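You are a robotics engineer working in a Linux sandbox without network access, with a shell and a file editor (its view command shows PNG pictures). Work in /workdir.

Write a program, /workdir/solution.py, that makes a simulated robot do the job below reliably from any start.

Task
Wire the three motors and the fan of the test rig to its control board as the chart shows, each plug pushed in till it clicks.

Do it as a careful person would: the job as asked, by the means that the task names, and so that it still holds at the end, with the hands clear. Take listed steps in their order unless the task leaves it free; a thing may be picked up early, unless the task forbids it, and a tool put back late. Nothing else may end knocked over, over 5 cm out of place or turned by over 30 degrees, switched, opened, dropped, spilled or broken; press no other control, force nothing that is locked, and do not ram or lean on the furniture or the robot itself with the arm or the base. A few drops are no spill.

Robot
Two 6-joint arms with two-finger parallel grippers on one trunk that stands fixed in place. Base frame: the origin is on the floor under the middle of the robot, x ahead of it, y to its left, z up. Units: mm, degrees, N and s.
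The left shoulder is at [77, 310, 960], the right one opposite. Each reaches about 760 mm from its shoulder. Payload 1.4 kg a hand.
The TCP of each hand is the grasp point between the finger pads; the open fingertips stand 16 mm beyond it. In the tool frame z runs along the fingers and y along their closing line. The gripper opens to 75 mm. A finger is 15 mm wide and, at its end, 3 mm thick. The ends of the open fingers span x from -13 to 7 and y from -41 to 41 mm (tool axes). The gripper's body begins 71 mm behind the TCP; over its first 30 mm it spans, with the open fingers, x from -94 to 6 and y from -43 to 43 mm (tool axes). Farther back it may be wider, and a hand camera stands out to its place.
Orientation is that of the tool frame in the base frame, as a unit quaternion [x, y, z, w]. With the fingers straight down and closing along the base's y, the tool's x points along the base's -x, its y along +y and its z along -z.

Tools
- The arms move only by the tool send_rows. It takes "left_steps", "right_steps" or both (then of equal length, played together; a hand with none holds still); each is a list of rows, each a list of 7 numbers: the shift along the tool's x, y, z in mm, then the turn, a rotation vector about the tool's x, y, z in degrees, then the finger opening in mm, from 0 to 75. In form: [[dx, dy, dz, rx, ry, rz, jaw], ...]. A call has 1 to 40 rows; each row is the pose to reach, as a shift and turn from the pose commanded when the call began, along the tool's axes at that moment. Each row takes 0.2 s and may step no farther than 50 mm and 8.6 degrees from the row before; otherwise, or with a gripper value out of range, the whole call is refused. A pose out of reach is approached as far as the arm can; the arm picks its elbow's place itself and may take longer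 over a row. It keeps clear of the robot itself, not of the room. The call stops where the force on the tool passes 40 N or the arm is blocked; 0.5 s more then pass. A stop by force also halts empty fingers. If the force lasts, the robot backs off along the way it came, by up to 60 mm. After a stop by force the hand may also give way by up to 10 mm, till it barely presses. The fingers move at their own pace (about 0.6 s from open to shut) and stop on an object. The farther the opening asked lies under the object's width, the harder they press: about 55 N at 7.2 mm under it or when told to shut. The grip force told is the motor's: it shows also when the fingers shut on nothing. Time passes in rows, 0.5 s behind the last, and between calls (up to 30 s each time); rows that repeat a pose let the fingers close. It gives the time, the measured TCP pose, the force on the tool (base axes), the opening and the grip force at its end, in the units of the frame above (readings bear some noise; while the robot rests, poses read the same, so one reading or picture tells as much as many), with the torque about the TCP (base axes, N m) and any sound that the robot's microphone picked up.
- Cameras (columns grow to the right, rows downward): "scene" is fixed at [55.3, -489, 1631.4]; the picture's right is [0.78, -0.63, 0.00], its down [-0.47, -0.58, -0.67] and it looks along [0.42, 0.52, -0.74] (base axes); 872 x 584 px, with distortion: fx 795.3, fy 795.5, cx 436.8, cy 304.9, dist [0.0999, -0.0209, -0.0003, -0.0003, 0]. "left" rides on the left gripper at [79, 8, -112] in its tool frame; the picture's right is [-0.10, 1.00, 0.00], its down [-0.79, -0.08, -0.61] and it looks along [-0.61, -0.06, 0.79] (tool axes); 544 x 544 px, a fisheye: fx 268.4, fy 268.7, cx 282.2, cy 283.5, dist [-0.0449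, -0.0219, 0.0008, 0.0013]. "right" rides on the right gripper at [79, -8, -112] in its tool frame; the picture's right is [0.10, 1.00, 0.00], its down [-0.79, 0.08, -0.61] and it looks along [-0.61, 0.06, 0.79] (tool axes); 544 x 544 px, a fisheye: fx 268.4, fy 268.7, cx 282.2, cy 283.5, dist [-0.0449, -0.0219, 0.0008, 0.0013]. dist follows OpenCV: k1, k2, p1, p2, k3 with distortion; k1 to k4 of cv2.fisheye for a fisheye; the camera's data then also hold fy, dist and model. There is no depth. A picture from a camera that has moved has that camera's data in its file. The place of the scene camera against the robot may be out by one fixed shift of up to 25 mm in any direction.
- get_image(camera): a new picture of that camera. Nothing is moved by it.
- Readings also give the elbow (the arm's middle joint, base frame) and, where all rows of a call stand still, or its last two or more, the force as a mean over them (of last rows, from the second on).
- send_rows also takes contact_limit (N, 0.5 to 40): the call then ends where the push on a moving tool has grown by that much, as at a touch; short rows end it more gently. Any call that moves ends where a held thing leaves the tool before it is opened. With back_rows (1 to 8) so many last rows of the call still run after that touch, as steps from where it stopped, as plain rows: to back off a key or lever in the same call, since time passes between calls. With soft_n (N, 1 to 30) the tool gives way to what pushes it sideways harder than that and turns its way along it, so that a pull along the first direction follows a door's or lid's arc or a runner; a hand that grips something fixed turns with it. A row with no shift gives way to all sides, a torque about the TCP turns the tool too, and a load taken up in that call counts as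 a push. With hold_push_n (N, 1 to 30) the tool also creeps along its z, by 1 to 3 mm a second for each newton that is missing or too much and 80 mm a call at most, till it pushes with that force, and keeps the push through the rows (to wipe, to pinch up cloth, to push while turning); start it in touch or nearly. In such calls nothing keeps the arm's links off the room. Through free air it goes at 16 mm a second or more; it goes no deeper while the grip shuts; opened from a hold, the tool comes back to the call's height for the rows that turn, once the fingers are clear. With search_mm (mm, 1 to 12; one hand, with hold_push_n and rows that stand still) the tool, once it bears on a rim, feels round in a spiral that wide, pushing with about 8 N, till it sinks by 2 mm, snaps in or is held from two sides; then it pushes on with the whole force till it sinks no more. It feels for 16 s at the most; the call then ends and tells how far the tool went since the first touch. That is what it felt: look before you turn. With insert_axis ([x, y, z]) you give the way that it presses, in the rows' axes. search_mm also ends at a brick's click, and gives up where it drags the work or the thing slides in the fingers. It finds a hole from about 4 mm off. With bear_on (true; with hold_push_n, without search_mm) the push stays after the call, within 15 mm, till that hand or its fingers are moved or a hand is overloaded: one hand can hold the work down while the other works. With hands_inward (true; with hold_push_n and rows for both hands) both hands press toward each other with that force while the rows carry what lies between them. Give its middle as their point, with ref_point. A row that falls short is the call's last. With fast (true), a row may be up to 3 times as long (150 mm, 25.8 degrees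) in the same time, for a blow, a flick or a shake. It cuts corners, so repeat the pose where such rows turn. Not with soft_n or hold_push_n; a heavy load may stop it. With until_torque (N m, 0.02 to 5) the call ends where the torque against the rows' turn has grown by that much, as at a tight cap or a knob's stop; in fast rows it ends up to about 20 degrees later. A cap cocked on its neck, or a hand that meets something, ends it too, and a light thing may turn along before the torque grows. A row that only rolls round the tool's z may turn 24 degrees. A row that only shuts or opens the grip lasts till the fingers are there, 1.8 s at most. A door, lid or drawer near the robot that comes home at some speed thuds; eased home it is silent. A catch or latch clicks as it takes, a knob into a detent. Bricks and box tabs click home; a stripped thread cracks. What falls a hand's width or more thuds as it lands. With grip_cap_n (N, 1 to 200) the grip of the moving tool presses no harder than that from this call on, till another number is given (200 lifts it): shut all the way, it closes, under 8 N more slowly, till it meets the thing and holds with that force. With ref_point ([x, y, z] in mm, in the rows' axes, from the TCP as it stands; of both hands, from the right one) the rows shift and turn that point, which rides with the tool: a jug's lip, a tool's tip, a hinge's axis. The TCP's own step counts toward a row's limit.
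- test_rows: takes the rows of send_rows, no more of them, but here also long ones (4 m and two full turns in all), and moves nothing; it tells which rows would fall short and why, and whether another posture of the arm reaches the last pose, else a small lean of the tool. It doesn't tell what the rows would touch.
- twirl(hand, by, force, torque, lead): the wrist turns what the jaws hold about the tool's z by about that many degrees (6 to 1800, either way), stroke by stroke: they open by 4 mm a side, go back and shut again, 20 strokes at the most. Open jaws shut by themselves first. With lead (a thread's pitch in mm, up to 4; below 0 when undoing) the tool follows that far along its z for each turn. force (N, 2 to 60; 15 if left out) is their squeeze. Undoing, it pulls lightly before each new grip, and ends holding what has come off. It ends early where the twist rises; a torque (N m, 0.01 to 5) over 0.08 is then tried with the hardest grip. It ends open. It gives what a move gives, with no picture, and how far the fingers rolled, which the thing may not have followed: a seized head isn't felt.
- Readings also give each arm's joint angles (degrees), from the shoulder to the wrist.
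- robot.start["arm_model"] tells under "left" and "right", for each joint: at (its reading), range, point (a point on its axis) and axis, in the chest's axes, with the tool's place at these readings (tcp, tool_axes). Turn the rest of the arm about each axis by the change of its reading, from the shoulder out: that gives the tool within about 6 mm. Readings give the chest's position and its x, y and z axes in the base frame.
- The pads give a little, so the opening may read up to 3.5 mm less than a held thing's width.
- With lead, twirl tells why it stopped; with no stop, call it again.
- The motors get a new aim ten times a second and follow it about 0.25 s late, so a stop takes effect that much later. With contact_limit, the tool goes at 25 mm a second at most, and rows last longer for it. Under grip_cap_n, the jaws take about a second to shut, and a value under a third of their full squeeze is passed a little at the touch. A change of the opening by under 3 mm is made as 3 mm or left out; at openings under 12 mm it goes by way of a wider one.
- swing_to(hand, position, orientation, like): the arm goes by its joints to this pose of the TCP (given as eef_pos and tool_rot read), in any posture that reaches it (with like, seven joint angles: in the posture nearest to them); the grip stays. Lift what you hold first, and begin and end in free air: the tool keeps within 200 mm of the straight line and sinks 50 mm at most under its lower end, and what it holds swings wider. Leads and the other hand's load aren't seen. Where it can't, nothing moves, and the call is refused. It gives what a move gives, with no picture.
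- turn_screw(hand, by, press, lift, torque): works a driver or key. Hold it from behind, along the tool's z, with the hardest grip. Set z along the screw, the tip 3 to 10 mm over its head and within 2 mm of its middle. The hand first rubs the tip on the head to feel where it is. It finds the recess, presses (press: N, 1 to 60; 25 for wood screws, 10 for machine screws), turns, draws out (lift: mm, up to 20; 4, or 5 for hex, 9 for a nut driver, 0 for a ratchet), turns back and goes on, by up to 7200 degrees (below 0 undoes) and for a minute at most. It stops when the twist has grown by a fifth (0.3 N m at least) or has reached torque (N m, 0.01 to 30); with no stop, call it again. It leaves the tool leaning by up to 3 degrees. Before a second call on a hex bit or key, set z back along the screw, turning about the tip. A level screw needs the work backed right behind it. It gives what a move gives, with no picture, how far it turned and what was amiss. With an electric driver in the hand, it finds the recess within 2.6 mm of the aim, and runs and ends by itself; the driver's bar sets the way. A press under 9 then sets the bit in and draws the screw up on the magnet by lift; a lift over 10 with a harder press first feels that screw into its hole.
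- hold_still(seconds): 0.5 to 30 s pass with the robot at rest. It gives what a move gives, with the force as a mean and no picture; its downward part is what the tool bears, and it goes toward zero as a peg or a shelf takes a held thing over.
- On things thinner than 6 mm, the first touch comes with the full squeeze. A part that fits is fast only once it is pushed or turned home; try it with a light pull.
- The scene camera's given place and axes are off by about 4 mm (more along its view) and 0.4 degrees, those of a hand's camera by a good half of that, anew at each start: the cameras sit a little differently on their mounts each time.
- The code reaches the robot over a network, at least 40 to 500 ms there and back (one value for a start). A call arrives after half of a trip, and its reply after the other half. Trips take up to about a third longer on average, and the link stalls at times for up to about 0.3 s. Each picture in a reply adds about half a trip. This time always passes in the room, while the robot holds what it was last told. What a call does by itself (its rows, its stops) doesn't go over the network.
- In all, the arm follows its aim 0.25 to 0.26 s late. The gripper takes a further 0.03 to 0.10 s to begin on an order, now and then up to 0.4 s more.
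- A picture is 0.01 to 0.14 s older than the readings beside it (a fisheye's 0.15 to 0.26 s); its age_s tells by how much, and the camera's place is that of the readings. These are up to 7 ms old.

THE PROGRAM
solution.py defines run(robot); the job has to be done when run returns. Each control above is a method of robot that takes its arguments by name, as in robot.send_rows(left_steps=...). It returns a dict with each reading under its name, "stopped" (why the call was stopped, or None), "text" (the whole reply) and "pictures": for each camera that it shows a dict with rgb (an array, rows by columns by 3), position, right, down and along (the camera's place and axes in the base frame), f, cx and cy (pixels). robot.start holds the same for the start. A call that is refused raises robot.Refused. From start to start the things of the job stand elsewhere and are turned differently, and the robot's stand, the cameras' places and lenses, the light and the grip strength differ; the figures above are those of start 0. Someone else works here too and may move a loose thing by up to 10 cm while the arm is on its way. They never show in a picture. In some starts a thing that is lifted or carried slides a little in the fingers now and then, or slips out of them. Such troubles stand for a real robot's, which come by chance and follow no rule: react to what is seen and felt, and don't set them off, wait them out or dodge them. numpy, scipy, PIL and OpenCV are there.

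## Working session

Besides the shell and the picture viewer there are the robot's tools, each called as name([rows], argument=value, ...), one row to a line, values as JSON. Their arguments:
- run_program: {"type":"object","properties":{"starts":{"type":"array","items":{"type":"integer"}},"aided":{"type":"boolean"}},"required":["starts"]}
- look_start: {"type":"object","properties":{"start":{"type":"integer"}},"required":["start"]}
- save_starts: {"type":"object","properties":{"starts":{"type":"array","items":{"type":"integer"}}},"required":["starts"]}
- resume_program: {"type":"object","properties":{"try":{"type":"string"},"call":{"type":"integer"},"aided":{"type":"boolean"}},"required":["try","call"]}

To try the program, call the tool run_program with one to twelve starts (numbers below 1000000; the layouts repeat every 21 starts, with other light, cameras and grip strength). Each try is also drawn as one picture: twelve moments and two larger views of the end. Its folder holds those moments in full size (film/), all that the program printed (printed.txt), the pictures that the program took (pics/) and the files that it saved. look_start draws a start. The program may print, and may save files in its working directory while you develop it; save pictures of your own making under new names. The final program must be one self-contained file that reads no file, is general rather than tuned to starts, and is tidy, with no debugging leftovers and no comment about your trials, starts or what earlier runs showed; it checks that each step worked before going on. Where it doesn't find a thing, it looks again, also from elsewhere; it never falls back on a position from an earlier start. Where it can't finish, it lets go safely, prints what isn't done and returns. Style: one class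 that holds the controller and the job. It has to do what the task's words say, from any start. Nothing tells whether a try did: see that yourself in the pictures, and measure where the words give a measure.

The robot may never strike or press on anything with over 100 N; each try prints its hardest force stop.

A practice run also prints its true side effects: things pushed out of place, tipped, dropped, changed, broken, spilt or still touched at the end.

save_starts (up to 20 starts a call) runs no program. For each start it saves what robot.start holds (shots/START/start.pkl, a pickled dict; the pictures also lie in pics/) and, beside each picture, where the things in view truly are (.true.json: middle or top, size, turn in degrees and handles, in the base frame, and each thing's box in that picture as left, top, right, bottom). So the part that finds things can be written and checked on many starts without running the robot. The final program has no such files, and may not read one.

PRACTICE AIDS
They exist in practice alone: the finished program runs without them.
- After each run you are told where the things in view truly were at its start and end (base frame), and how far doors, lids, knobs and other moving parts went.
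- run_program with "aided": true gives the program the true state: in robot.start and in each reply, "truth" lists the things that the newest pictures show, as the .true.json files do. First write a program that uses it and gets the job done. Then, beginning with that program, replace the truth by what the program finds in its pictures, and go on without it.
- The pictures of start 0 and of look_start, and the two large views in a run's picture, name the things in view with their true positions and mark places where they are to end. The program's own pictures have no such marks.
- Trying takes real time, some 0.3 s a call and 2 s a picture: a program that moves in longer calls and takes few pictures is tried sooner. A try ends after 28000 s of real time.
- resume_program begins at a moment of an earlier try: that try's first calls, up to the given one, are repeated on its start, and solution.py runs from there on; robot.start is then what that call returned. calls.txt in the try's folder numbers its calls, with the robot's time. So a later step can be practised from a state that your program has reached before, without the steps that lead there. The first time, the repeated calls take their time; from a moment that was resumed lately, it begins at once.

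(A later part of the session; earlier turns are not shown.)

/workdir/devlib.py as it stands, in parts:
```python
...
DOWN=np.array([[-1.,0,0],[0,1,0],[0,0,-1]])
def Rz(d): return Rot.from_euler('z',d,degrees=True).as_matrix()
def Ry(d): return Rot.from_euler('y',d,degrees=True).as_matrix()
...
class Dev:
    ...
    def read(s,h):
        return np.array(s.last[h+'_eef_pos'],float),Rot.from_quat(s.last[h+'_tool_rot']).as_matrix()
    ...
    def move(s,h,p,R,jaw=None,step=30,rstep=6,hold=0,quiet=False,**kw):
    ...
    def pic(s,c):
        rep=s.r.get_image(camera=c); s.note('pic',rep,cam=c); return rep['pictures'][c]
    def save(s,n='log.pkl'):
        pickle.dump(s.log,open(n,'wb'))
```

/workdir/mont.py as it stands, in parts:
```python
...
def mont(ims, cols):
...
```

View /workdir/view/a.png

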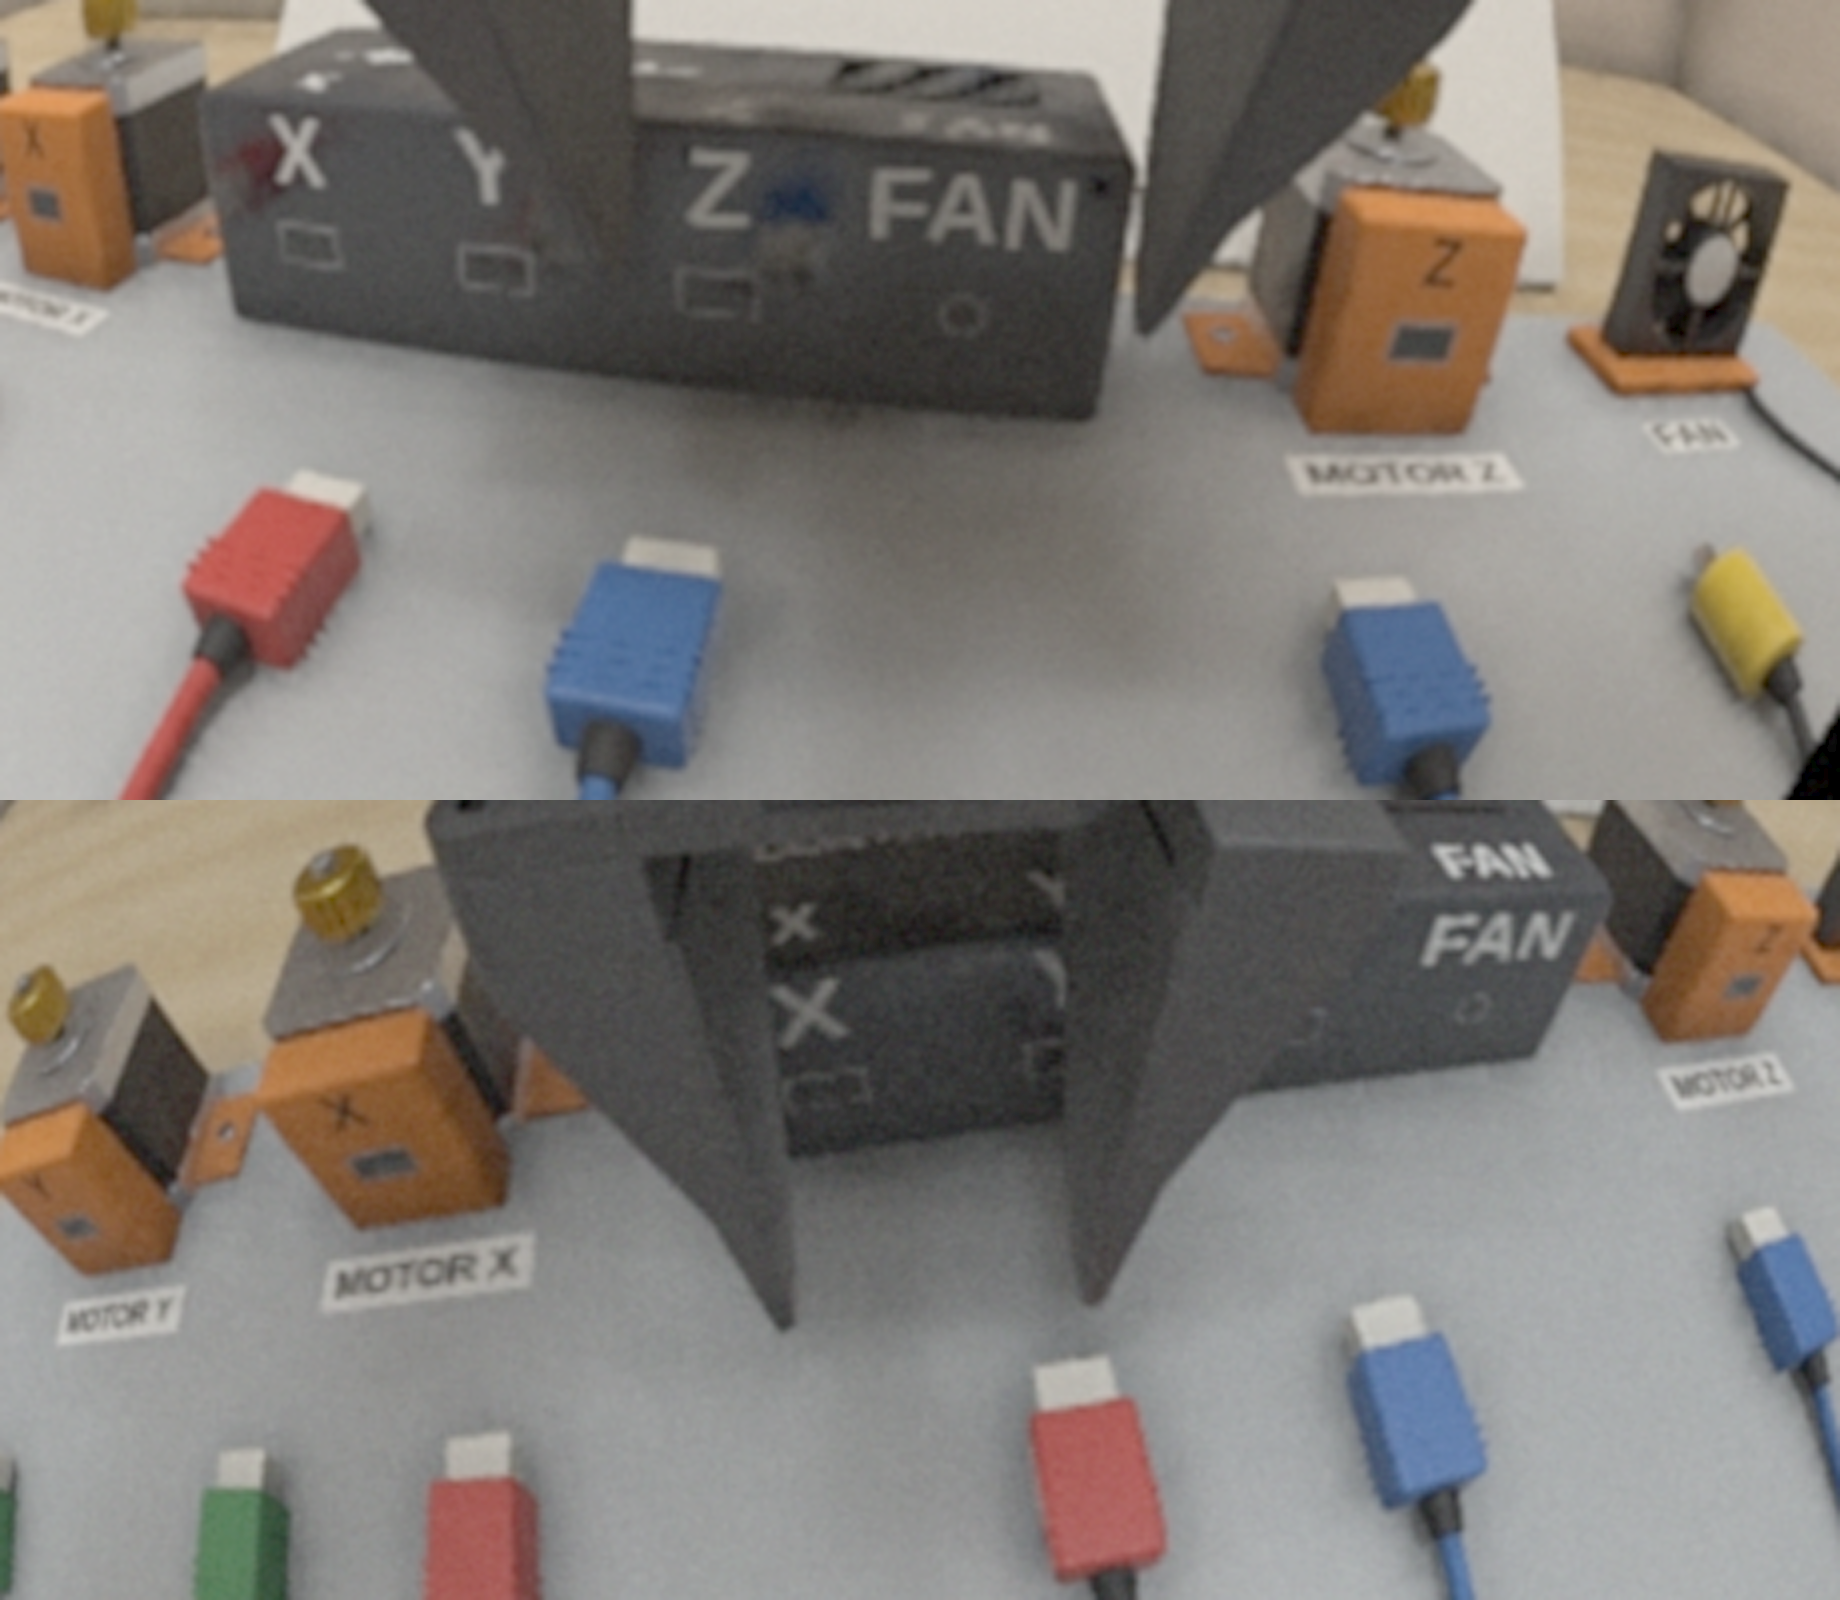

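```bash
cd /workdir; python3 -c "
import pickle,numpy as np
from devlib import *
L=pickle.load(open('runs/003_start1/log.pkl','rb'))
for e in L:
    r=e['rep']
    if e['kind']=='move': print(r['time_s'],r[e['hand']+'_eef_pos'],r[e['hand']+'_joint angles'], [l for l in r['text'].split('\n') if not l.startswith(('left','right','chest','time'))])
    else:
        p=r['pictures'][e['cam']]; C=np.array([p['right'],p['down'],p['along']]).T
        print('   pic',p['position'],p['age_s'],r['taken'])
"
cat > solution.py <<'E'
import sys; sys.path.insert(0,'/workdir')
from devlib import *
def run(robot):
    d=Dev(robot)
    c=np.array([419,13,0.]); A=Rz(2)
    P=lambda u,v,z: c+A@np.array([u,v,z])
    def still(h,s=0.5):
        d.last=robot.hold_still(seconds=s); q,Q=d.read(h); p,R=d.cmd[h]
        print('   still t',d.last['time_s'],(q-p).round(1),Rot.from_matrix(Q@R.T).as_rotvec(degrees=True).round(2),d.last[h+'_contact_force'],d.last[h+'_joint angles'])
    try:
        h='left'
        d.move(h,P(0,130,900),A@DOWN); still(h)
        d.move(h,P(14,130,800),A@DOWN,jaw=40); still(h)
        d.move(h,P(40,30,800),A@DOWN,jaw=40); still(h)
        d.move(h,P(50,0,800),A@DOWN,jaw=17); still(h); still(h,2)
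        p=P(50,0,800)
        for ax in range(3):
            for s in [1,1,1,1,1,-1,-1,-1,-1,-1,-1]:
                p=p.copy(); p[ax]+=s*0.7
                d.move(h,p,A@DOWN)
            still(h)
        d.move(h,P(50,0,800),A@Ry(-30)@DOWN,jaw=75); still(h)
        d.move(h,P(50,0,800),A@DOWN,jaw=75); still(h)
        d.move(h,P(50,100,800),A@DOWN,jaw=75); still(h)
        d.move(h,P(50,100,800),A@Ry(-30)@DOWN,jaw=75); still(h)
        d.move(h,P(50,100,800),A@DOWN,jaw=75); still(h)
    finally:
        d.save()
E
```

```text
1.6 [414.3, 144.0, 901.1] [21.2, 36.0, 0.0, 75.1, 68.5, 90.1, 23.0] []
   pic [ 332.6  149.7 1011.5] 0.226 
3.2 [429.4, 142.1, 832.2] [20.8, 43.2, 0.0, 78.9, 57.4, 90.1, 22.7] []
   pic [347.4 147.7 943.3] 0.221 
4.7 [428.8, 142.6, 801.9] [20.7, 45.9, 0.0, 81.7, 52.3, 90.1, 22.6] []
   pic [347.6 148.3 913. ] 0.203 
6.3 [458.3, 44.7, 802.2] [29.9, 64.5, 0.0, 46.4, 68.8, 90.0, 31.7] []
   pic [377.   50.6 913.5] 0.209 
7.5 [475.1, 16.4, 800.9] [31.6, 79.1, 0.0, 17.3, 81.4, 90.1, 33.4] []
   pic [390.5  24.1 909.6] 0.203 
9.3 [466.1, 21.6, 796.9] [37.7, 44.5, 0.0, 87.0, 25.0, 108.5, 36.2] []
   pic [340.9  25.  853.9] 0.21 
11.3 [460.5, 190.8, 798.1] [17.3, 28.4, 0.0, 115.6, 7.8, 99.6, 17.2] []
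   pic [334.6 193.5 854.7] 0.218 
12.7 [456.8, 279.6, 797.6] [3.6, 25.0, 0.0, 121.4, 4.1, 92.9, 5.1] []
   pic [331.5 282.5 854.7] 0.216 
14.5 [406.7, 279.4, 900.6] [2.9, 27.8, 0.0, 88.0, 63.9, 90.2, 5.0] []
17.4 [427.0, -187.5, 900.4] [15.5, 36.1, 0.0, 75.1, 68.6, 90.0, 13.4] []
   pic [ 348.5 -197.8 1012.7] 0.241 
19.0 [441.2, -185.1, 802.1] [15.3, 45.8, 0.0, 81.8, 52.3, 90.0, 13.3] []
   pic [ 362.9 -195.2  914. ] 0.247 
20.9 [470.4, -33.8, 803.1] [35.8, 41.9, 0.0, 90.4, 21.8, 105.8, 30.0] []
   pic [346.4 -46.5 861. ] 0.221 
   pic [ -13.  -181.5 2055.8] 0.099 
```

run_program(starts=[1])

```text
start 1: the program ran to its end; ended at 57 s after 55 calls; force stops 0; side effects: none; picture: runs/004_start1/film.png
truly, at the start (base frame, mm): green lead middle [329.0, 246.0, 757.0]; green plug middle [424.0, 298.0, 760.0], turned -88.0 degrees; green plug middle [427.0, 198.0, 760.0], turned -88.0 degrees; red lead middle [333.0, 90.0, 757.0]; red plug middle [428.0, 143.0, 760.0], turned -88.0 degrees; red plug middle [431.0, 43.0, 760.0], turned -88.0 degrees; blue lead middle [337.0, -64.0, 757.0]; blue plug middle [433.0, -12.0, 760.0], turned -88.0 degrees; blue plug middle [435.0, -112.0, 760.0], turned -88.0 degrees; fan lead middle [381.0, -248.0, 756.0]; yellow plug middle [437.0, -187.0, 761.0], turned -89.0 degrees; test rig middle [419.0, 13.0, 782.0], turned -88.0 degrees
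truly, at the end (base frame, mm): green lead middle [329.0, 246.0, 757.0]; green plug middle [424.0, 298.0, 760.0], turned -88.0 degrees; green plug middle [427.0, 198.0, 760.0], turned -88.0 degrees; red lead middle [333.0, 90.0, 757.0]; red plug middle [428.0, 143.0, 760.0], turned -88.0 degrees; red plug middle [431.0, 43.0, 760.0], turned -88.0 degrees; blue lead middle [337.0, -64.0, 757.0]; blue plug middle [433.0, -12.0, 760.0], turned -88.0 degrees; blue plug middle [435.0, -112.0, 760.0], turned -88.0 degrees; fan lead middle [381.0, -248.0, 756.0]; yellow plug middle [437.0, -187.0, 761.0], turned -89.0 degrees; test rig middle [419.0, 13.0, 782.0], turned -88.0 degrees; wiring chart middle [703.0, -30.0, 873.0], turned -89.0 degrees
] err [-1.2  6.1  2. ] rot [-0.22 -0.46 -0.17] F [-0.6, 0.4, 0.7] gap 17.2 None []
left t 34.8 cmd [468.3  14.  801.4] err [-1.1  6.2  1.3] rot [-0.22 -0.46 -0.17] F [-0.1, 0.0, 0.8] gap 17.2 None []
left t 35.7 cmd [468.3  14.  802.1] err [-1.5  6.3  0.8] rot [-0.11 -0.35 -0.17] F [-0.6, 0.9, 0.1] gap 17.2 None []
left t 36.5 cmd [468.3  14.  802.8] err [0.4 5.4 2. ] rot [-0.44 -0.81 -0.17] F [-0.1, 0.7, -0.2] gap 17.2 None []
left t 37.3 cmd [468.3  14.  803.5] err [0.5 5.4 1.3] rot [-0.44 -0.81 -0.17] F [-0.1, 0.6, 0.4] gap 17.2 None []
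left t 38.1 cmd [468.3  14.  802.8] err [0.5 5.4 2. ] rot [-0.44 -0.81 -0.17] F [0.6, 0.4, -0.4] gap 17.2 None []
left t 39.0 cmd [468.3  14.  802.1] err [2.  5.  1.2] rot [-0.55 -1.16 -0.05] F [-1.7, 0.7, 1.6] gap 17.2 None []
left t 39.8 cmd [468.3  14.  801.4] err [-0.7  5.7 -1.6] rot [-0.11 -0.46 -0.05] F [2.0, -0.6, -0.8] gap 17.2 None []
left t 40.6 cmd [468.3  14.  800.7] err [-1.   5.8 -1.3] rot [-0.11 -0.35 -0.17] F [0.1, 0.1, -0.4] gap 17.2 None []
left t 41.4 cmd [468.3  14.  800. ] err [-1.3  5.3  0.6] rot [-0.11 -0.46 -0.05] F [1.5, -0.7, -1.0] gap 17.2 None []
left t 42.2 cmd [468.3  14.  799.3] err [-1.4  5.7  0.9] rot [-0.11 -0.46 -0.05] F [0.1, -0.4, 0.5] gap 17.2 None []
   still t 43.3 [-1.4  5.7  0.9] [-0.11 -0.46 -0.05] [1.0, 0.3, 1.5] [31.8, 77.4, 0.0, 21.2, 81.1, 90.1, 33.7]
left t 45.0 cmd [469.   14.7 800. ] err [-2.6  7.1 -2.7] rot [-0.02  0.45  0.25] F [1.3, -1.4, -0.7] gap 74.9 None []
   still t 46.1 [-2.7  7.2 -3.1] [0.06 0.57 0.39] [0.1, -0.6, -0.5] [37.7, 44.6, 0.0, 86.7, 25.3, 108.5, 36.2]
left t 47.7 cmd [469.   14.7 800. ] err [ 3.5 -0.8 -0.1] rot [-0.88 -1.96 -0.4 ] F [0.7, -0.9, -0.6] gap 74.9 None []
   still t 48.8 [ 4.   0.7 -0.9] [-0.77 -1.85 -0.28] [-0.3, 0.3, -0.5] [31.9, 79.1, 0.0, 17.6, 81.4, 90.4, 33.6]
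left t 50.3 cmd [465.5 114.7 800. ] err [-3.5  6.  -3.5] rot [0.45 0.35 0.06] F [0.9, -0.6, -0.9] gap 74.9 None []
   still t 51.4 [-3.5  5.8 -3.6] [0.45 0.35 0.06] [0.9, -0.5, -0.5] [21.8, 56.3, 0.0, 63.6, 60.6, 90.3, 23.8]
left t 53.1 cmd [465.5 114.7 800. ] err [-2.4  5.5 -2.3] rot [-0.15  0.31 -0.14] F [2.1, -0.6, -0.8] gap 74.9 None []
   still t 54.2 [-2.9  5.8 -2.1] [-0.18  0.31 -0.03] [0.7, -0.5, 0.5] [26.7, 33.4, 0.0, 106.8, 13.1, 103.7, 25.5]
left t 55.8 cmd [465.5 114.7 800. ] err [-2.7  4.6  1.2] rot [ 0.24 -0.34 -0.05] F [-2.3, 0.8, 0.1] gap 74.9 None []
   still t 56.9 [-2.4  4.6  1.5] [ 0.24 -0.34  0.06] [0.0, 0.8, 0.4] [22.0, 55.5, 0.0, 63.8, 60.5, 90.4, 24.0]
```

```bash
cd /workdir; cat $(ls -d runs/* | tail -1)/printed.txt | cut -c1-150
```

```text
left t 1.6 cmd [414.5 142.9 900. ] err [-0.7  1.6  0.9] rot [-0.11 -0.35 -0.17] F [-0.4, -0.3, 0.5] gap 74.9 None []
   still t 2.7 [-1.   1.2  1.1] [-0.11 -0.35 -0.17] [0.1, 0.6, -0.6] [21.3, 35.8, 0.0, 75.3, 68.4, 90.1, 23.0]
left t 4.1 cmd [428.5 143.4 800. ] err [ 1.2 -1.2  1.8] rot [ 0.01 -0.34 -0.05] F [-0.1, -0.4, 0.0] gap 39.9 None []
   still t 5.2 [ 1.1 -1.2  2.1] [ 0.01 -0.34 -0.05] [0.6, -0.7, -0.1] [20.7, 46.0, 0.0, 81.4, 52.3, 90.1, 22.6]
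left t 6.7 cmd [457.9  44.4 800. ] err [0.9 0.9 1.6] rot [-0.11 -0.12 -0.17] F [-3.0, 1.3, 0.3] gap 39.9 None []
   still t 7.8 [1.3 0.6 2. ] [-0.23 -0.23 -0.28] [-0.5, 1.3, -0.1] [29.8, 64.8, 0.0, 45.7, 69.2, 90.0, 31.5]
left t 8.8 cmd [469.   14.7 800. ] err [1.1 5.  1.3] rot [-0.44 -0.92 -0.17] F [-1.1, 0.7, -0.9] gap 17.2 None []
   still t 9.9 [1.3 4.9 1.5] [-0.44 -1.04 -0.17] [-0.4, 0.3, -0.1] [31.6, 77.8, 0.0, 19.9, 81.3, 90.1, 33.5]
   still t 12.5 [1.3 4.9 1.5] [-0.44 -1.04 -0.17] [-0.9, -0.4, 0.3] [31.6, 77.8, 0.0, 19.9, 81.3, 90.1, 33.5]
left t 13.3 cmd [469.7  14.7 800. ] err [0.6 4.9 1.5] rot [-0.44 -1.04 -0.17] F [-0.8, -0.6, 0.2] gap 17.2 None []
left t 14.2 cmd [470.4  14.7 800. ] err [-0.1  4.9  1.5] rot [-0.44 -1.04 -0.17] F [-0.7, 0.4, 0.2] gap 17.2 None []
left t 15.0 cmd [471.1  14.7 800. ] err [-0.5  5.2  1.5] rot [-0.44 -1.04 -0.17] F [0.5, -1.0, 0.1] gap 17.2 None []
left t 15.8 cmd [471.8  14.7 800. ] err [-0.4  5.7  1.7] rot [-0.44 -1.04 -0.05] F [0.7, -0.2, 0.3] gap 17.2 None []
left t 16.6 cmd [472.5  14.7 800. ] err [2.5 3.1 0.5] rot [-0.88 -1.85 -0.05] F [0.5, -0.5, 0.7] gap 17.2 None []
left t 17.4 cmd [471.8  14.7 800. ] err [ 1.9  3.4 -0.6] rot [-0.89 -1.51 -0.17] F [-0.3, -0.7, -0.4] gap 17.2 None []
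left t 18.3 cmd [471.1  14.7 800. ] err [ 2.6  3.5 -0.7] rot [-0.89 -1.51 -0.17] F [-0.4, 0.1, -0.5] gap 17.2 None []
left t 19.1 cmd [470.4  14.7 800. ] err [ 3.3  3.5 -0.7] rot [-0.89 -1.51 -0.17] F [0.4, 0.4, -0.4] gap 17.2 None []
left t 19.9 cmd [469.7  14.7 800. ] err [ 3.7  2.7 -0.8] rot [-0.89 -1.51 -0.17] F [0.1, -0.6, 0.2] gap 17.2 None []
left t 20.7 cmd [469.   14.7 800. ] err [ 0.3  5.  -2.5] rot [-0.33 -0.58 -0.17] F [0.2, -0.9, 0.3] gap 17.2 None []
left t 21.6 cmd [468.3  14.7 800. ] err [-2.   6.8 -2.8] rot [ 0.12 -0.11 -0.05] F [-0.2, -0.3, -0.8] gap 17.2 None []
   still t 22.7 [-2.1  6.9 -3. ] [ 0.11  0.   -0.05] [0.5, -0.6, 0.8] [31.6, 77.0, 0.0, 22.8, 80.3, 90.1, 33.6]
left t 23.5 cmd [468.3  15.4 800. ] err [-3.6  7.4 -3.1] rot [0.23 0.12 0.06] F [1.1, -1.1, 0.6] gap 17.2 None []
left t 24.3 cmd [468.3  16.1 800. ] err [-2.   6.  -0.4] rot [ 0.   -0.23 -0.05] F [-0.3, 0.6, -0.6] gap 17.2 None []
left t 25.3 cmd [468.3  16.8 800. ] err [-2.6  6.1 -1.9] rot [ 0.12 -0.11 -0.05] F [2.0, -1.9, -1.3] gap 17.2 None []
left t 26.1 cmd [468.3  17.5 800. ] err [-3.1  5.5 -2.2] rot [ 0.11  0.   -0.05] F [-0.3, 0.3, 0.0] gap 17.2 None []
left t 27.0 cmd [468.3  18.2 800. ] err [-3.3  5.8 -2.9] rot [0.23 0.12 0.06] F [-0.2, 0.0, -1.5] gap 17.2 None []
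left t 27.8 cmd [468.3  17.5 800. ] err [-3.3  6.5 -3. ] rot [0.23 0.12 0.06] F [0.0, -1.2, -0.5] gap 17.2 None []
left t 28.6 cmd [468.3  16.8 800. ] err [-2.4  5.8 -0.5] rot [ 0.   -0.11 -0.05] F [-0.5, 0.2, 0.1] gap 17.2 None []
left t 29.6 cmd [468.3  16.1 800. ] err [-2.   6.3  0.1] rot [ 0.   -0.23 -0.05] F [-2.3, 1.0, 0.0] gap 17.2 None []
left t 30.4 cmd [468.3  15.4 800. ] err [-1.6  5.6  1. ] rot [-0.11 -0.35 -0.17] F [-0.1, -0.1, -0.2] gap 17.2 None []
left t 31.3 cmd [468.3  14.7 800. ] err [-0.7  5.5  2. ] rot [-0.22 -0.46 -0.17] F [-1.0, 0.9, -0.2] gap 17.2 None []
left t 32.1 cmd [468.3  14.  800. ] err [-0.6  6.2  2.1] rot [-0.22 -0.46 -0.17] F [-0.7, 0.5, -0.6] gap 17.2 None []
   still t 33.2 [-0.6  6.2  2.1] [-0.22 -0.46 -0.17] [-0.4, 0.9, 0.2] [31.7, 76.8, 0.0, 22.0, 80.8, 90.1, 33.6]
left t 34.0 cmd [468.3  14.  800.7] err [-1.2  6.1  2. ] rot [-0.22 -0.46 -0.17] F [-0.6, 0.4, 0.7] gap 17.2 None []
left t 34.8 cmd [468.3  14.  801.4] err [-1.1  6.2  1.3] rot [-0.22 -0.46 -0.17] F [-0.1, 0.0, 0.8] gap 17.2 None []
left t 35.7 cmd [468.3  14.  802.1] err [-1.5  6.3  0.8] rot [-0.11 -0.35 -0.17] F [-0.6, 0.9, 0.1] gap 17.2 None []
left t 36.5 cmd [468.3  14.  802.8] err [0.4 5.4 2. ] rot [-0.44 -0.81 -0.17] F [-0.1, 0.7, -0.2] gap 17.2 None []
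left t 37.3 cmd [468.3  14.  803.5] err [0.5 5.4 1.3] rot [-0.44 -0.81 -0.17] F [-0.1, 0.6, 0.4] gap 17.2 None []
left t 38.1 cmd [468.3  14.  802.8] err [0.5 5.4 2. ] rot [-0.44 -0.81 -0.17] F [0.6, 0.4, -0.4] gap 17.2 None []
left t 39.0 cmd [468.3  14.  802.1] err [2.  5.  1.2] rot [-0.55 -1.16 -0.05] F [-1.7, 0.7, 1.6] gap 17.2 None []
left t 39.8 cmd [468.3  14.  801.4] err [-0.7  5.7 -1.6] rot [-0.11 -0.46 -0.05] F [2.0, -0.6, -0.8] gap 17.2 None []
left t 40.6 cmd [468.3  14.  800.7] err [-1.   5.8 -1.3] rot [-0.11 -0.35 -0.17] F [0.1, 0.1, -0.4] gap 17.2 None []
left t 41.4 cmd [468.3  14.  800. ] err [-1.3  5.3  0.6] rot [-0.11 -0.46 -0.05] F [1.5, -0.7, -1.0] gap 17.2 None []
left t 42.2 cmd [468.3  14.  799.3] err [-1.4  5.7  0.9] rot [-0.11 -0.46 -0.05] F [0.1, -0.4, 0.5] gap 17.2 None []
   still t 43.3 [-1.4  5.7  0.9] [-0.11 -0.46 -0.05] [1.0, 0.3, 1.5] [31.8, 77.4, 0.0, 21.2, 81.1, 90.1, 33.7]
left t 45.0 cmd [469.   14.7 800. ] err [-2.6  7.1 -2.7] rot [-0.02  0.45  0.25] F [1.3, -1.4, -0.7] gap 74.9 None []
   still t 46.1 [-2.7  7.2 -3.1] [0.06 0.57 0.39] [0.1, -0.6, -0.5] [37.7, 44.6, 0.0, 86.7, 25.3, 108.5, 36.2]
left t 47.7 cmd [469.   14.7 800. ] err [ 3.5 -0.8 -0.1] rot [-0.88 -1.96 -0.4 ] F [0.7, -0.9, -0.6] gap 74.9 None []
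   still t 48.8 [ 4.   0.7 -0.9] [-0.77 -1.85 -0.28] [-0.3, 0.3, -0.5] [31.9, 79.1, 0.0, 17.6, 81.4, 90.4, 33.6]
left t 50.3 cmd [465.5 114.7 800. ] err [-3.5  6.  -3.5] rot [0.45 0.35 0.06] F [0.9, -0.6, -0.9] gap 74.9 None []
   still t 51.4 [-3.5  5.8 -3.6] [0.45 0.35 0.06] [0.9, -0.5, -0.5] [21.8, 56.3, 0.0, 63.6, 60.6, 90.3, 23.8]
left t 53.1 cmd [465.5 114.7 800. ] err [-2.4  5.5 -2.3] rot [-0.15  0.31 -0.14] F [2.1, -0.6, -0.8] gap 74.9 None []
   still t 54.2 [-2.9  5.8 -2.1] [-0.18  0.31 -0.03] [0.7, -0.5, 0.5] [26.7, 33.4, 0.0, 106.8, 13.1, 103.7, 25.5]
left t 55.8 cmd [465.5 114.7 800. ] err [-2.7  4.6  1.2] rot [ 0.24 -0.34 -0.05] F [-2.3, 0.8, 0.1] gap 74.9 None []
   still t 56.9 [-2.4  4.6  1.5] [ 0.24 -0.34  0.06] [0.0, 0.8, 0.4] [22.0, 55.5, 0.0, 63.8, 60.5, 90.4, 24.0]
```

```bash
cd /workdir; cat >> devlib.py <<'E'
def cam_pose(p): 
    C=np.array([p['right'],p['down'],p['along']],float).T
    U,_,V=np.linalg.svd(C); return U@V,np.array(p['position'],float)
def proj_cam(p,X):
    k=p['dist']
    if p.get('model')=='fisheye':
        r=np.hypot(X[...,0],X[...,1])+1e-12; th=np.arctan2(r,X[...,2]); t2=th*th
        s=th*(1+t2*(k[0]+t2*(k[1]+t2*(k[2]+t2*k[3]))))/r
        return np.stack([p['f']*X[...,0]*s+p['cx'],p['fy']*X[...,1]*s+p['cy']],-1)
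    x=X[...,0]/X[...,2]; y=X[...,1]/X[...,2]; r2=x*x+y*y; g=1+r2*(k[0]+r2*(k[1]+r2*k[4]))
    return np.stack([p['f']*(x*g+2*k[2]*x*y+k[3]*(r2+2*x*x))+p['cx'],p['fy']*(y*g+k[2]*(r2+2*y*y)+2*k[3]*x*y)+p['cy']],-1)
def proj(p,X,pose=None):
    C,t=pose or cam_pose(p); return proj_cam(p,(np.asarray(X,float)-t)@C)
E
python3 -c "
from devlib import *; from mont import *
import json
ims=[]
for s,c,yaw in[(22,(419,13),2),(14,(412,6),-2)]:
    p=pickle.load(open(f'shots/{s}/start.pkl','rb'))['pictures']['scene']
    k=2.5
    U,V=np.meshgrid(np.arange(170,-170,-1/k),np.arange(350,-350,-1/k),indexing='ij')
    X=np.stack([U,V,U*0+754],-1)@Rz(yaw).T+[*c,0]
    m=proj(p,X).astype(np.float32)
    im=cv2.remap(p['rgb'][...,::-1].copy(),m[...,0],m[...,1],cv2.INTER_CUBIC)
    for v in range(-300,301,50): cv2.putText(im,str(v),(int((350-v)*k)-15,20),0,.5,(0,0,255),1); cv2.line(im,(int((350-v)*k),25),(int((350-v)*k),850),(0,0,255),1)
    for u in range(-150,151,50): cv2.putText(im,str(u),(0,int((170-u)*k)),0,.5,(0,0,255),1); cv2.line(im,(30,int((170-u)*k)),(1750,int((170-u)*k)),(0,0,255),1)
    ims.append(im)
cv2.imwrite('view/a.png',mont(ims[:1],1))
"

```

```text
(no output)
```

View /workdir/view/a.png

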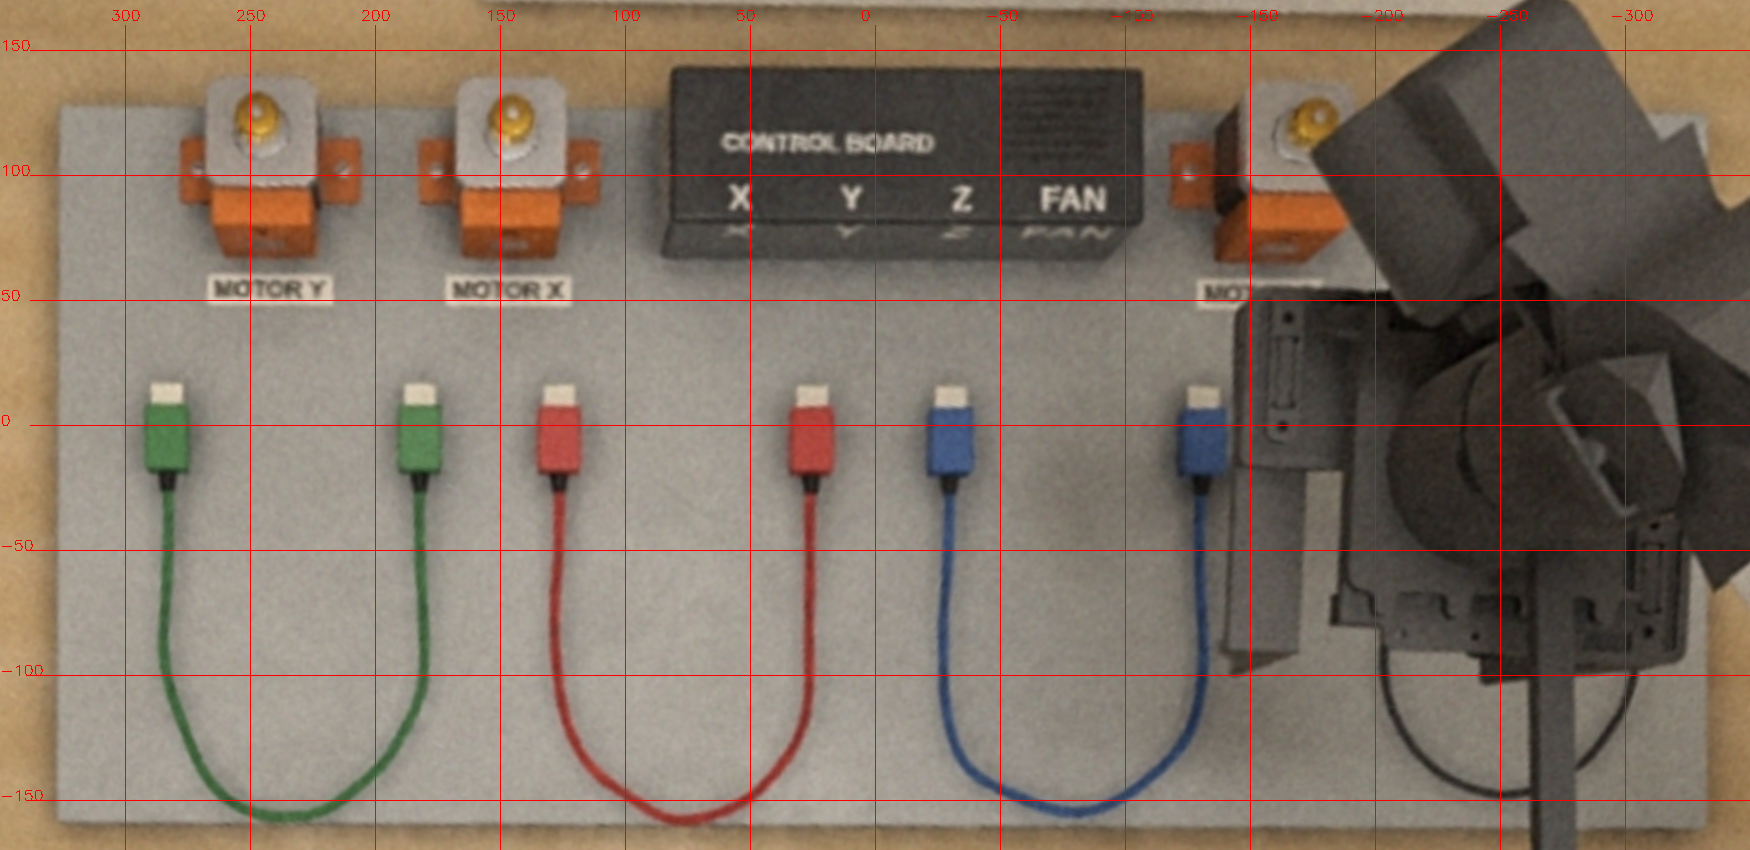

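```bash
cd /workdir; cat > solution.py <<'E'
import sys; sys.path.insert(0,'/workdir')
from devlib import *
def rig_from_truth(tr):
    pl=[t for t in tr if t['name'].endswith('plug')]
    pl.sort(key=lambda t:-t['centre'][1])
    V=np.array([285,185,130,30,-25,-125,-200.]); P=np.array([t['centre'][:2] for t in pl])
    a=np.polyfit(V,P,1); yaw=np.degrees(np.arctan2(-a[0][0],a[0][1]))
    return np.r_[a[1],0]-Rz(yaw)@[14,0,0],yaw
def run(robot):
    d=Dev(robot)
    c,yaw=rig_from_truth(robot.start['truth']); A=Rz(yaw); print(c,yaw)
    d.log.append(dict(kind='rig',c=c,yaw=yaw))
    P=lambda u,v,z: c+A@np.array([u,v,z])
    try:
        d.move('right',[280,-450,980],DOWN)
        for h,vs in (('left',[270,215,150,90,40,-10]),('right',[-290,-200,-150,-80,-30,30])):
            d.move(h,P(20,vs[0],900),A@Ry(-20)@DOWN)
            for i,v in enumerate(vs):
                sg=1 if i%2 else -1
                for (u,z,tilt,yw) in [(20,880,15,0),(10,800,30,0),(45,795,38,sg*12),(60,860,5,-sg*8) if abs(v)>100 else (70,860,22,-sg*8)]:
                    d.move(h,P(u,v,z),A@Rz(yw)@Ry(-tilt)@DOWN,hold=2); d.pic(h)
            v=vs[2]
            d.move(h,P(40,v,860),A@Ry(-30)@DOWN)
            p=P(40,v,795); d.move(h,p,A@Ry(-30)@DOWN,hold=1);d.pic(h)
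            if h=='left':
              for ax in range(3):
                for s in [1,1,1,1,1,1,-1,-1,-1,-1,-1,-1]:
                    p=p.copy(); p[ax]+=s*0.7
                    d.move(h,p,A@Ry(-30)@DOWN,hold=1); d.pic(h)
            d.move(h,P(20,v,900),A@Ry(-20)@DOWN)
            d.move(h,[280,450 if h=='left' else -450,980],DOWN)
    finally:
        d.save()
E
```

```text
(no output)
```

run_program(starts=[1,9], aided=true)

```text
start 1: the program ran to its end; ended at 157 s after 181 calls; force stops 0; side effects: none; picture: runs/005_start1/film.png
truly, at the start (base frame, mm): green lead middle [329.0, 246.0, 757.0]; green plug middle [424.0, 298.0, 760.0], turned -88.0 degrees; green plug middle [427.0, 198.0, 760.0], turned -88.0 degrees; red lead middle [333.0, 90.0, 757.0]; red plug middle [428.0, 143.0, 760.0], turned -88.0 degrees; red plug middle [431.0, 43.0, 760.0], turned -88.0 degrees; blue lead middle [337.0, -64.0, 757.0]; blue plug middle [433.0, -12.0, 760.0], turned -88.0 degrees; blue plug middle [435.0, -112.0, 760.0], turned -88.0 degrees; fan lead middle [381.0, -248.0, 756.0]; yellow plug middle [437.0, -187.0, 761.0], turned -89.0 degrees; test rig middle [419.0, 13.0, 782.0], turned -88.0 degrees
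truly, at the end (base frame, mm): green lead middle [329.0, 246.0, 757.0]; green plug middle [424.0, 298.0, 760.0], turned -88.0 degrees; green plug middle [427.0, 198.0, 760.0], turned -88.0 degrees; red lead middle [333.0, 90.0, 757.0]; red plug middle [428.0, 143.0, 760.0], turned -88.0 degrees; red plug middle [431.0, 43.0, 760.0], turned -88.0 degrees; blue lead middle [337.0, -64.0, 757.0]; blue plug middle [433.0, -12.0, 760.0], turned -88.0 degrees; blue plug middle [435.0, -112.0, 760.0], turned -88.0 degrees; fan lead middle [381.0, -248.0, 756.0]; yellow plug middle [437.0, -187.0, 761.0], turned -89.0 degrees
17.9 cmd [ 483.2 -185.7  860. ] err [0.  0.4 1.2] rot [ 0.03 -0.16  0.38] F [-0.9, -0.5, 0.1] gap 74.9 None []
right t 119.7 cmd [ 441.8 -136.8  880. ] err [ 0.8  1.  -1.6] rot [-0.    0.41  0.19] F [-0.1, 0.7, -0.2] gap 74.9 None []
right t 121.5 cmd [ 431.8 -137.1  800. ] err [ 1.5 -0.1  1.1] rot [ 0.08  0.2  -0.09] F [0.0, 0.4, 0.5] gap 74.9 None []
right t 123.3 cmd [ 466.8 -136.1  795. ] err [ 0.3 -0.7  1.3] rot [0.18 0.02 0.09] F [-0.2, -0.3, -0.5] gap 74.9 None []
right t 125.9 cmd [ 481.8 -135.7  860. ] err [-1.   0.9  1.8] rot [-0.04 -0.29 -0.13] F [-0.6, 0.5, -1.2] gap 74.9 None []
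right t 127.7 cmd [439.9 -66.8 880. ] err [-0.   0.7 -1.2] rot [0.23 0.3  0.22] F [-0.4, 0.2, 0.4] gap 74.9 None []
right t 129.5 cmd [429.9 -67.1 800. ] err [ 0.4  0.1 -0.7] rot [-0.06  0.45 -0.01] F [0.8, 0.4, 0.4] gap 74.9 None []
right t 131.3 cmd [464.9 -66.1 795. ] err [-0.1  1.5  2.6] rot [-0.07 -0.19 -0.22] F [-0.3, -0.1, -0.2] gap 74.9 None []
right t 133.5 cmd [489.9 -65.5 860. ] err [-0.3  1.1  1.7] rot [ 0.09 -0.18  0.52] F [0.6, 0.9, 0.8] gap 74.9 None []
right t 135.2 cmd [438.6 -16.8 880. ] err [ 1.3 -0.4  1.8] rot [ 0.07 -0.51 -0.26] F [0.4, -1.1, -0.3] gap 74.9 None []
right t 137.1 cmd [428.6 -17.1 800. ] err [-1.1 -0.6 -0.8] rot [0.16 0.35 0.05] F [-0.1, 0.4, 0.3] gap 74.9 None []
right t 138.8 cmd [463.6 -16.2 795. ] err [-1.2 -0.3  1.3] rot [0.14 0.39 0.3 ] F [-0.1, -0.5, -0.3] gap 74.9 None []
right t 141.0 cmd [488.6 -15.5 860. ] err [-0.1  0.8  3. ] rot [ 0.25 -0.19  0.09] F [-0.3, -0.3, -0.2] gap 74.9 None []
right t 142.8 cmd [437.   43.2 880. ] err [0.  0.2 1.6] rot [ 0.1  -0.06  0.32] F [-0.6, 0.8, 0.0] gap 74.9 None []
right t 144.6 cmd [427.   42.9 800. ] err [-0.9 -0.1 -2.4] rot [-0.09  0.56  0.1 ] F [0.3, 0.1, 0.0] gap 74.9 None []
right t 146.4 cmd [462.   43.8 795. ] err [-1.7  0.3 -2.7] rot [-0.4   0.35  0.19] F [0.7, 0.1, -0.5] gap 74.9 None []
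right t 148.6 cmd [487.   44.5 860. ] err [-0.8  0.6 -1.3] rot [-0.44 -0.03  0.3 ] F [-0.5, 0.4, 0.4] gap 74.9 None []
right t 150.8 cmd [ 461.8 -136.2  860. ] err [ 0.7 -0.2 -1.7] rot [-0.06  0.34 -0.01] F [0.6, -0.4, 1.0] gap 74.9 None []
right t 152.2 cmd [ 461.8 -136.2  795. ] err [1.1 1.3 1.9] rot [ 0.06 -0.16  0.02] F [1.5, 1.2, 0.2] gap 74.9 None []
right t 153.8 cmd [ 441.8 -136.8  900. ] err [-1.7  0.3 -3. ] rot [-0.43  0.18  0.25] F [1.0, -0.1, -0.4] gap 74.9 None []
right t 157.1 cmd [ 280. -450.  980.] err [-0.4  0.9  0.2] rot [-0.11 -0.34  0.23] F [0.6, 0.3, 0.0] gap 74.9 None []

start 9: the program ran to its end; ended at 152 s after 181 calls; force stops 1, the hardest at 47 N; side effects: none; picture: runs/005_start9/film.png
truly, at the start (base frame, mm): green lead middle [327.0, 85.0, 757.0]; green plug middle [422.0, 137.0, 760.0], turned -89.0 degrees; green plug middle [425.0, 37.0, 760.0], turned -89.0 degrees; red lead middle [331.0, -71.0, 757.0]; red plug middle [426.0, -18.0, 760.0], turned -89.0 degrees; red plug middle [429.0, -118.0, 760.0], turned -89.0 degrees; blue lead middle [335.0, -225.0, 757.0]; blue plug middle [430.0, -173.0, 760.0], turned -89.0 degrees; blue plug middle [433.0, -273.0, 760.0], turned -89.0 degrees; fan lead middle [378.0, -409.0, 756.0]; yellow plug middle [435.0, -348.0, 761.0], turned -89.0 degrees; test rig middle [417.0, -148.0, 782.0], turned -89.0 degrees; wiring chart middle [700.0, -176.0, 873.0], turned -91.0 degrees
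truly, at the end (base frame, mm): green lead middle [327.0, 85.0, 757.0]; green plug middle [422.0, 137.0, 760.0], turned -88.0 degrees; green plug middle [425.0, 37.0, 760.0], turned -89.0 degrees; red lead middle [331.0, -70.0, 757.0]; red plug middle [426.0, -18.0, 760.0], turned -89.0 degrees; red plug middle [429.0, -118.0, 760.0], turned -89.0 degrees; blue lead middle [335.0, -225.0, 757.0]; blue plug middle [430.0, -173.0, 760.0], turned -88.0 degrees; blue plug middle [433.0, -273.0, 760.0], turned -89.0 degrees; fan lead middle [378.0, -409.0, 756.0]; yellow plug middle [435.0, -348.0, 761.0], turned -89.0 degrees; test rig middle [416.0, -148.0, 782.0], turned -89.0 degrees
.3  -0.15  0.04] F [-1.1, -0.7, 0.1] gap 75.0 None []
right t 116.5 cmd [ 439.6 -297.8  880. ] err [-2.7 -2.2 -1.3] rot [-0.25  0.29 -0.51] F [1.6, 0.2, 0.7] gap 75.0 None []
right t 118.2 cmd [ 429.6 -298.1  800. ] err [-1.3 -2.7  0.9] rot [-0.32 -0.27 -0.3 ] F [0.9, 0.0, 0.2] gap 75.0 None []
right t 120.0 cmd [ 464.6 -297.1  795. ] err [-4.6 -2.8  0. ] rot [0.02 0.29 0.29] F [-0.3, 0.0, 1.0] gap 75.0 None []
right t 122.5 cmd [ 479.6 -296.7  860. ] err [-3.2 -3.2  1.1] rot [-0.52  0.01 -0.36] F [-0.6, -0.3, -0.1] gap 75.0 None []
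right t 124.2 cmd [ 437.8 -227.8  880. ] err [-1.4 -3.2 -1.1] rot [-0.2   0.63 -0.04] F [-0.2, -0.5, 0.8] gap 75.0 None []
right t 126.0 cmd [ 427.8 -228.1  800. ] err [ 0.  -0.6  1.6] rot [-0.08 -0.13  0.12] F [0.0, -0.5, 0.2] gap 75.0 None []
right t 127.7 cmd [ 462.7 -227.1  795. ] err [-2.6 -2.3  0. ] rot [-0.29  0.15 -0.38] F [-0.5, -0.5, -0.6] gap 75.0 None []
right t 129.9 cmd [ 487.7 -226.5  860. ] err [-2.8 -3.2  0.4] rot [-0.35  0.32 -0.01] F [-0.5, -0.7, -0.1] gap 75.0 None []
right t 131.6 cmd [ 436.4 -177.8  880. ] err [-1.9 -3.6 -2.2] rot [-0.4   0.29 -0.3 ] F [0.3, 0.1, 0.7] gap 75.0 None []
right t 133.3 cmd [ 426.4 -178.1  800. ] err [-1.7 -2.8 -0.3] rot [-0.14  0.34 -0.13] F [-0.5, 0.4, 0.6] gap 75.0 None []
right t 135.1 cmd [ 461.4 -177.2  795. ] err [-4.  -3.6  0.1] rot [-0.14  0.16 -0.01] F [-0.3, 0.0, 0.4] gap 75.0 None []
right t 137.2 cmd [ 486.4 -176.5  860. ] err [-3.8 -2.   0.6] rot [-0.25  0.01 -0.46] F [-1.6, -0.4, 0.2] gap 75.0 None []
right t 139.1 cmd [ 434.8 -117.9  880. ] err [-2.4 -3.8 -2.4] rot [-0.2   0.63 -0.04] F [-0.5, -0.5, -0.4] gap 75.0 None []
right t 140.8 cmd [ 424.8 -118.1  800. ] err [-2.6 -4.3 -1.8] rot [-0.22  0.56 -0.27] F [0.1, -1.0, -0.7] gap 75.0 None []
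right t 142.6 cmd [ 459.8 -117.2  795. ] err [-1.6 -2.6  2.2] rot [-0.21 -0.21 -0.49] F [-0.2, 0.2, -0.1] gap 75.0 None []
right t 144.7 cmd [ 484.8 -116.5  860. ] err [-3.4 -0.2  0.6] rot [-0.3   0.07  0.23] F [-0.6, -0.7, -0.2] gap 75.0 None []
right t 146.9 cmd [ 459.6 -297.3  860. ] err [-2.2 -3.1 -0.3] rot [-0.53  0.67 -0.47] F [2.1, 0.6, 0.7] gap 75.0 None []
right t 148.3 cmd [ 459.6 -297.3  795. ] err [-1.  -2.6  3.6] rot [-0.52  0.09 -0.47] F [0.3, -0.3, -0.3] gap 75.0 None []
right t 149.8 cmd [ 439.6 -297.8  900. ] err [-3.6 -0.7 -2.2] rot [-0.25  0.66 -0.17] F [-0.6, 0.0, 0.0] gap 75.0 None []
right t 152.0 cmd [ 280. -450.  980.] err [-5.  -0.8  1.4] rot [ 0.    0.23 -0.34] F [-1.5, 0.3, -1.3] gap 75.0 None []
```

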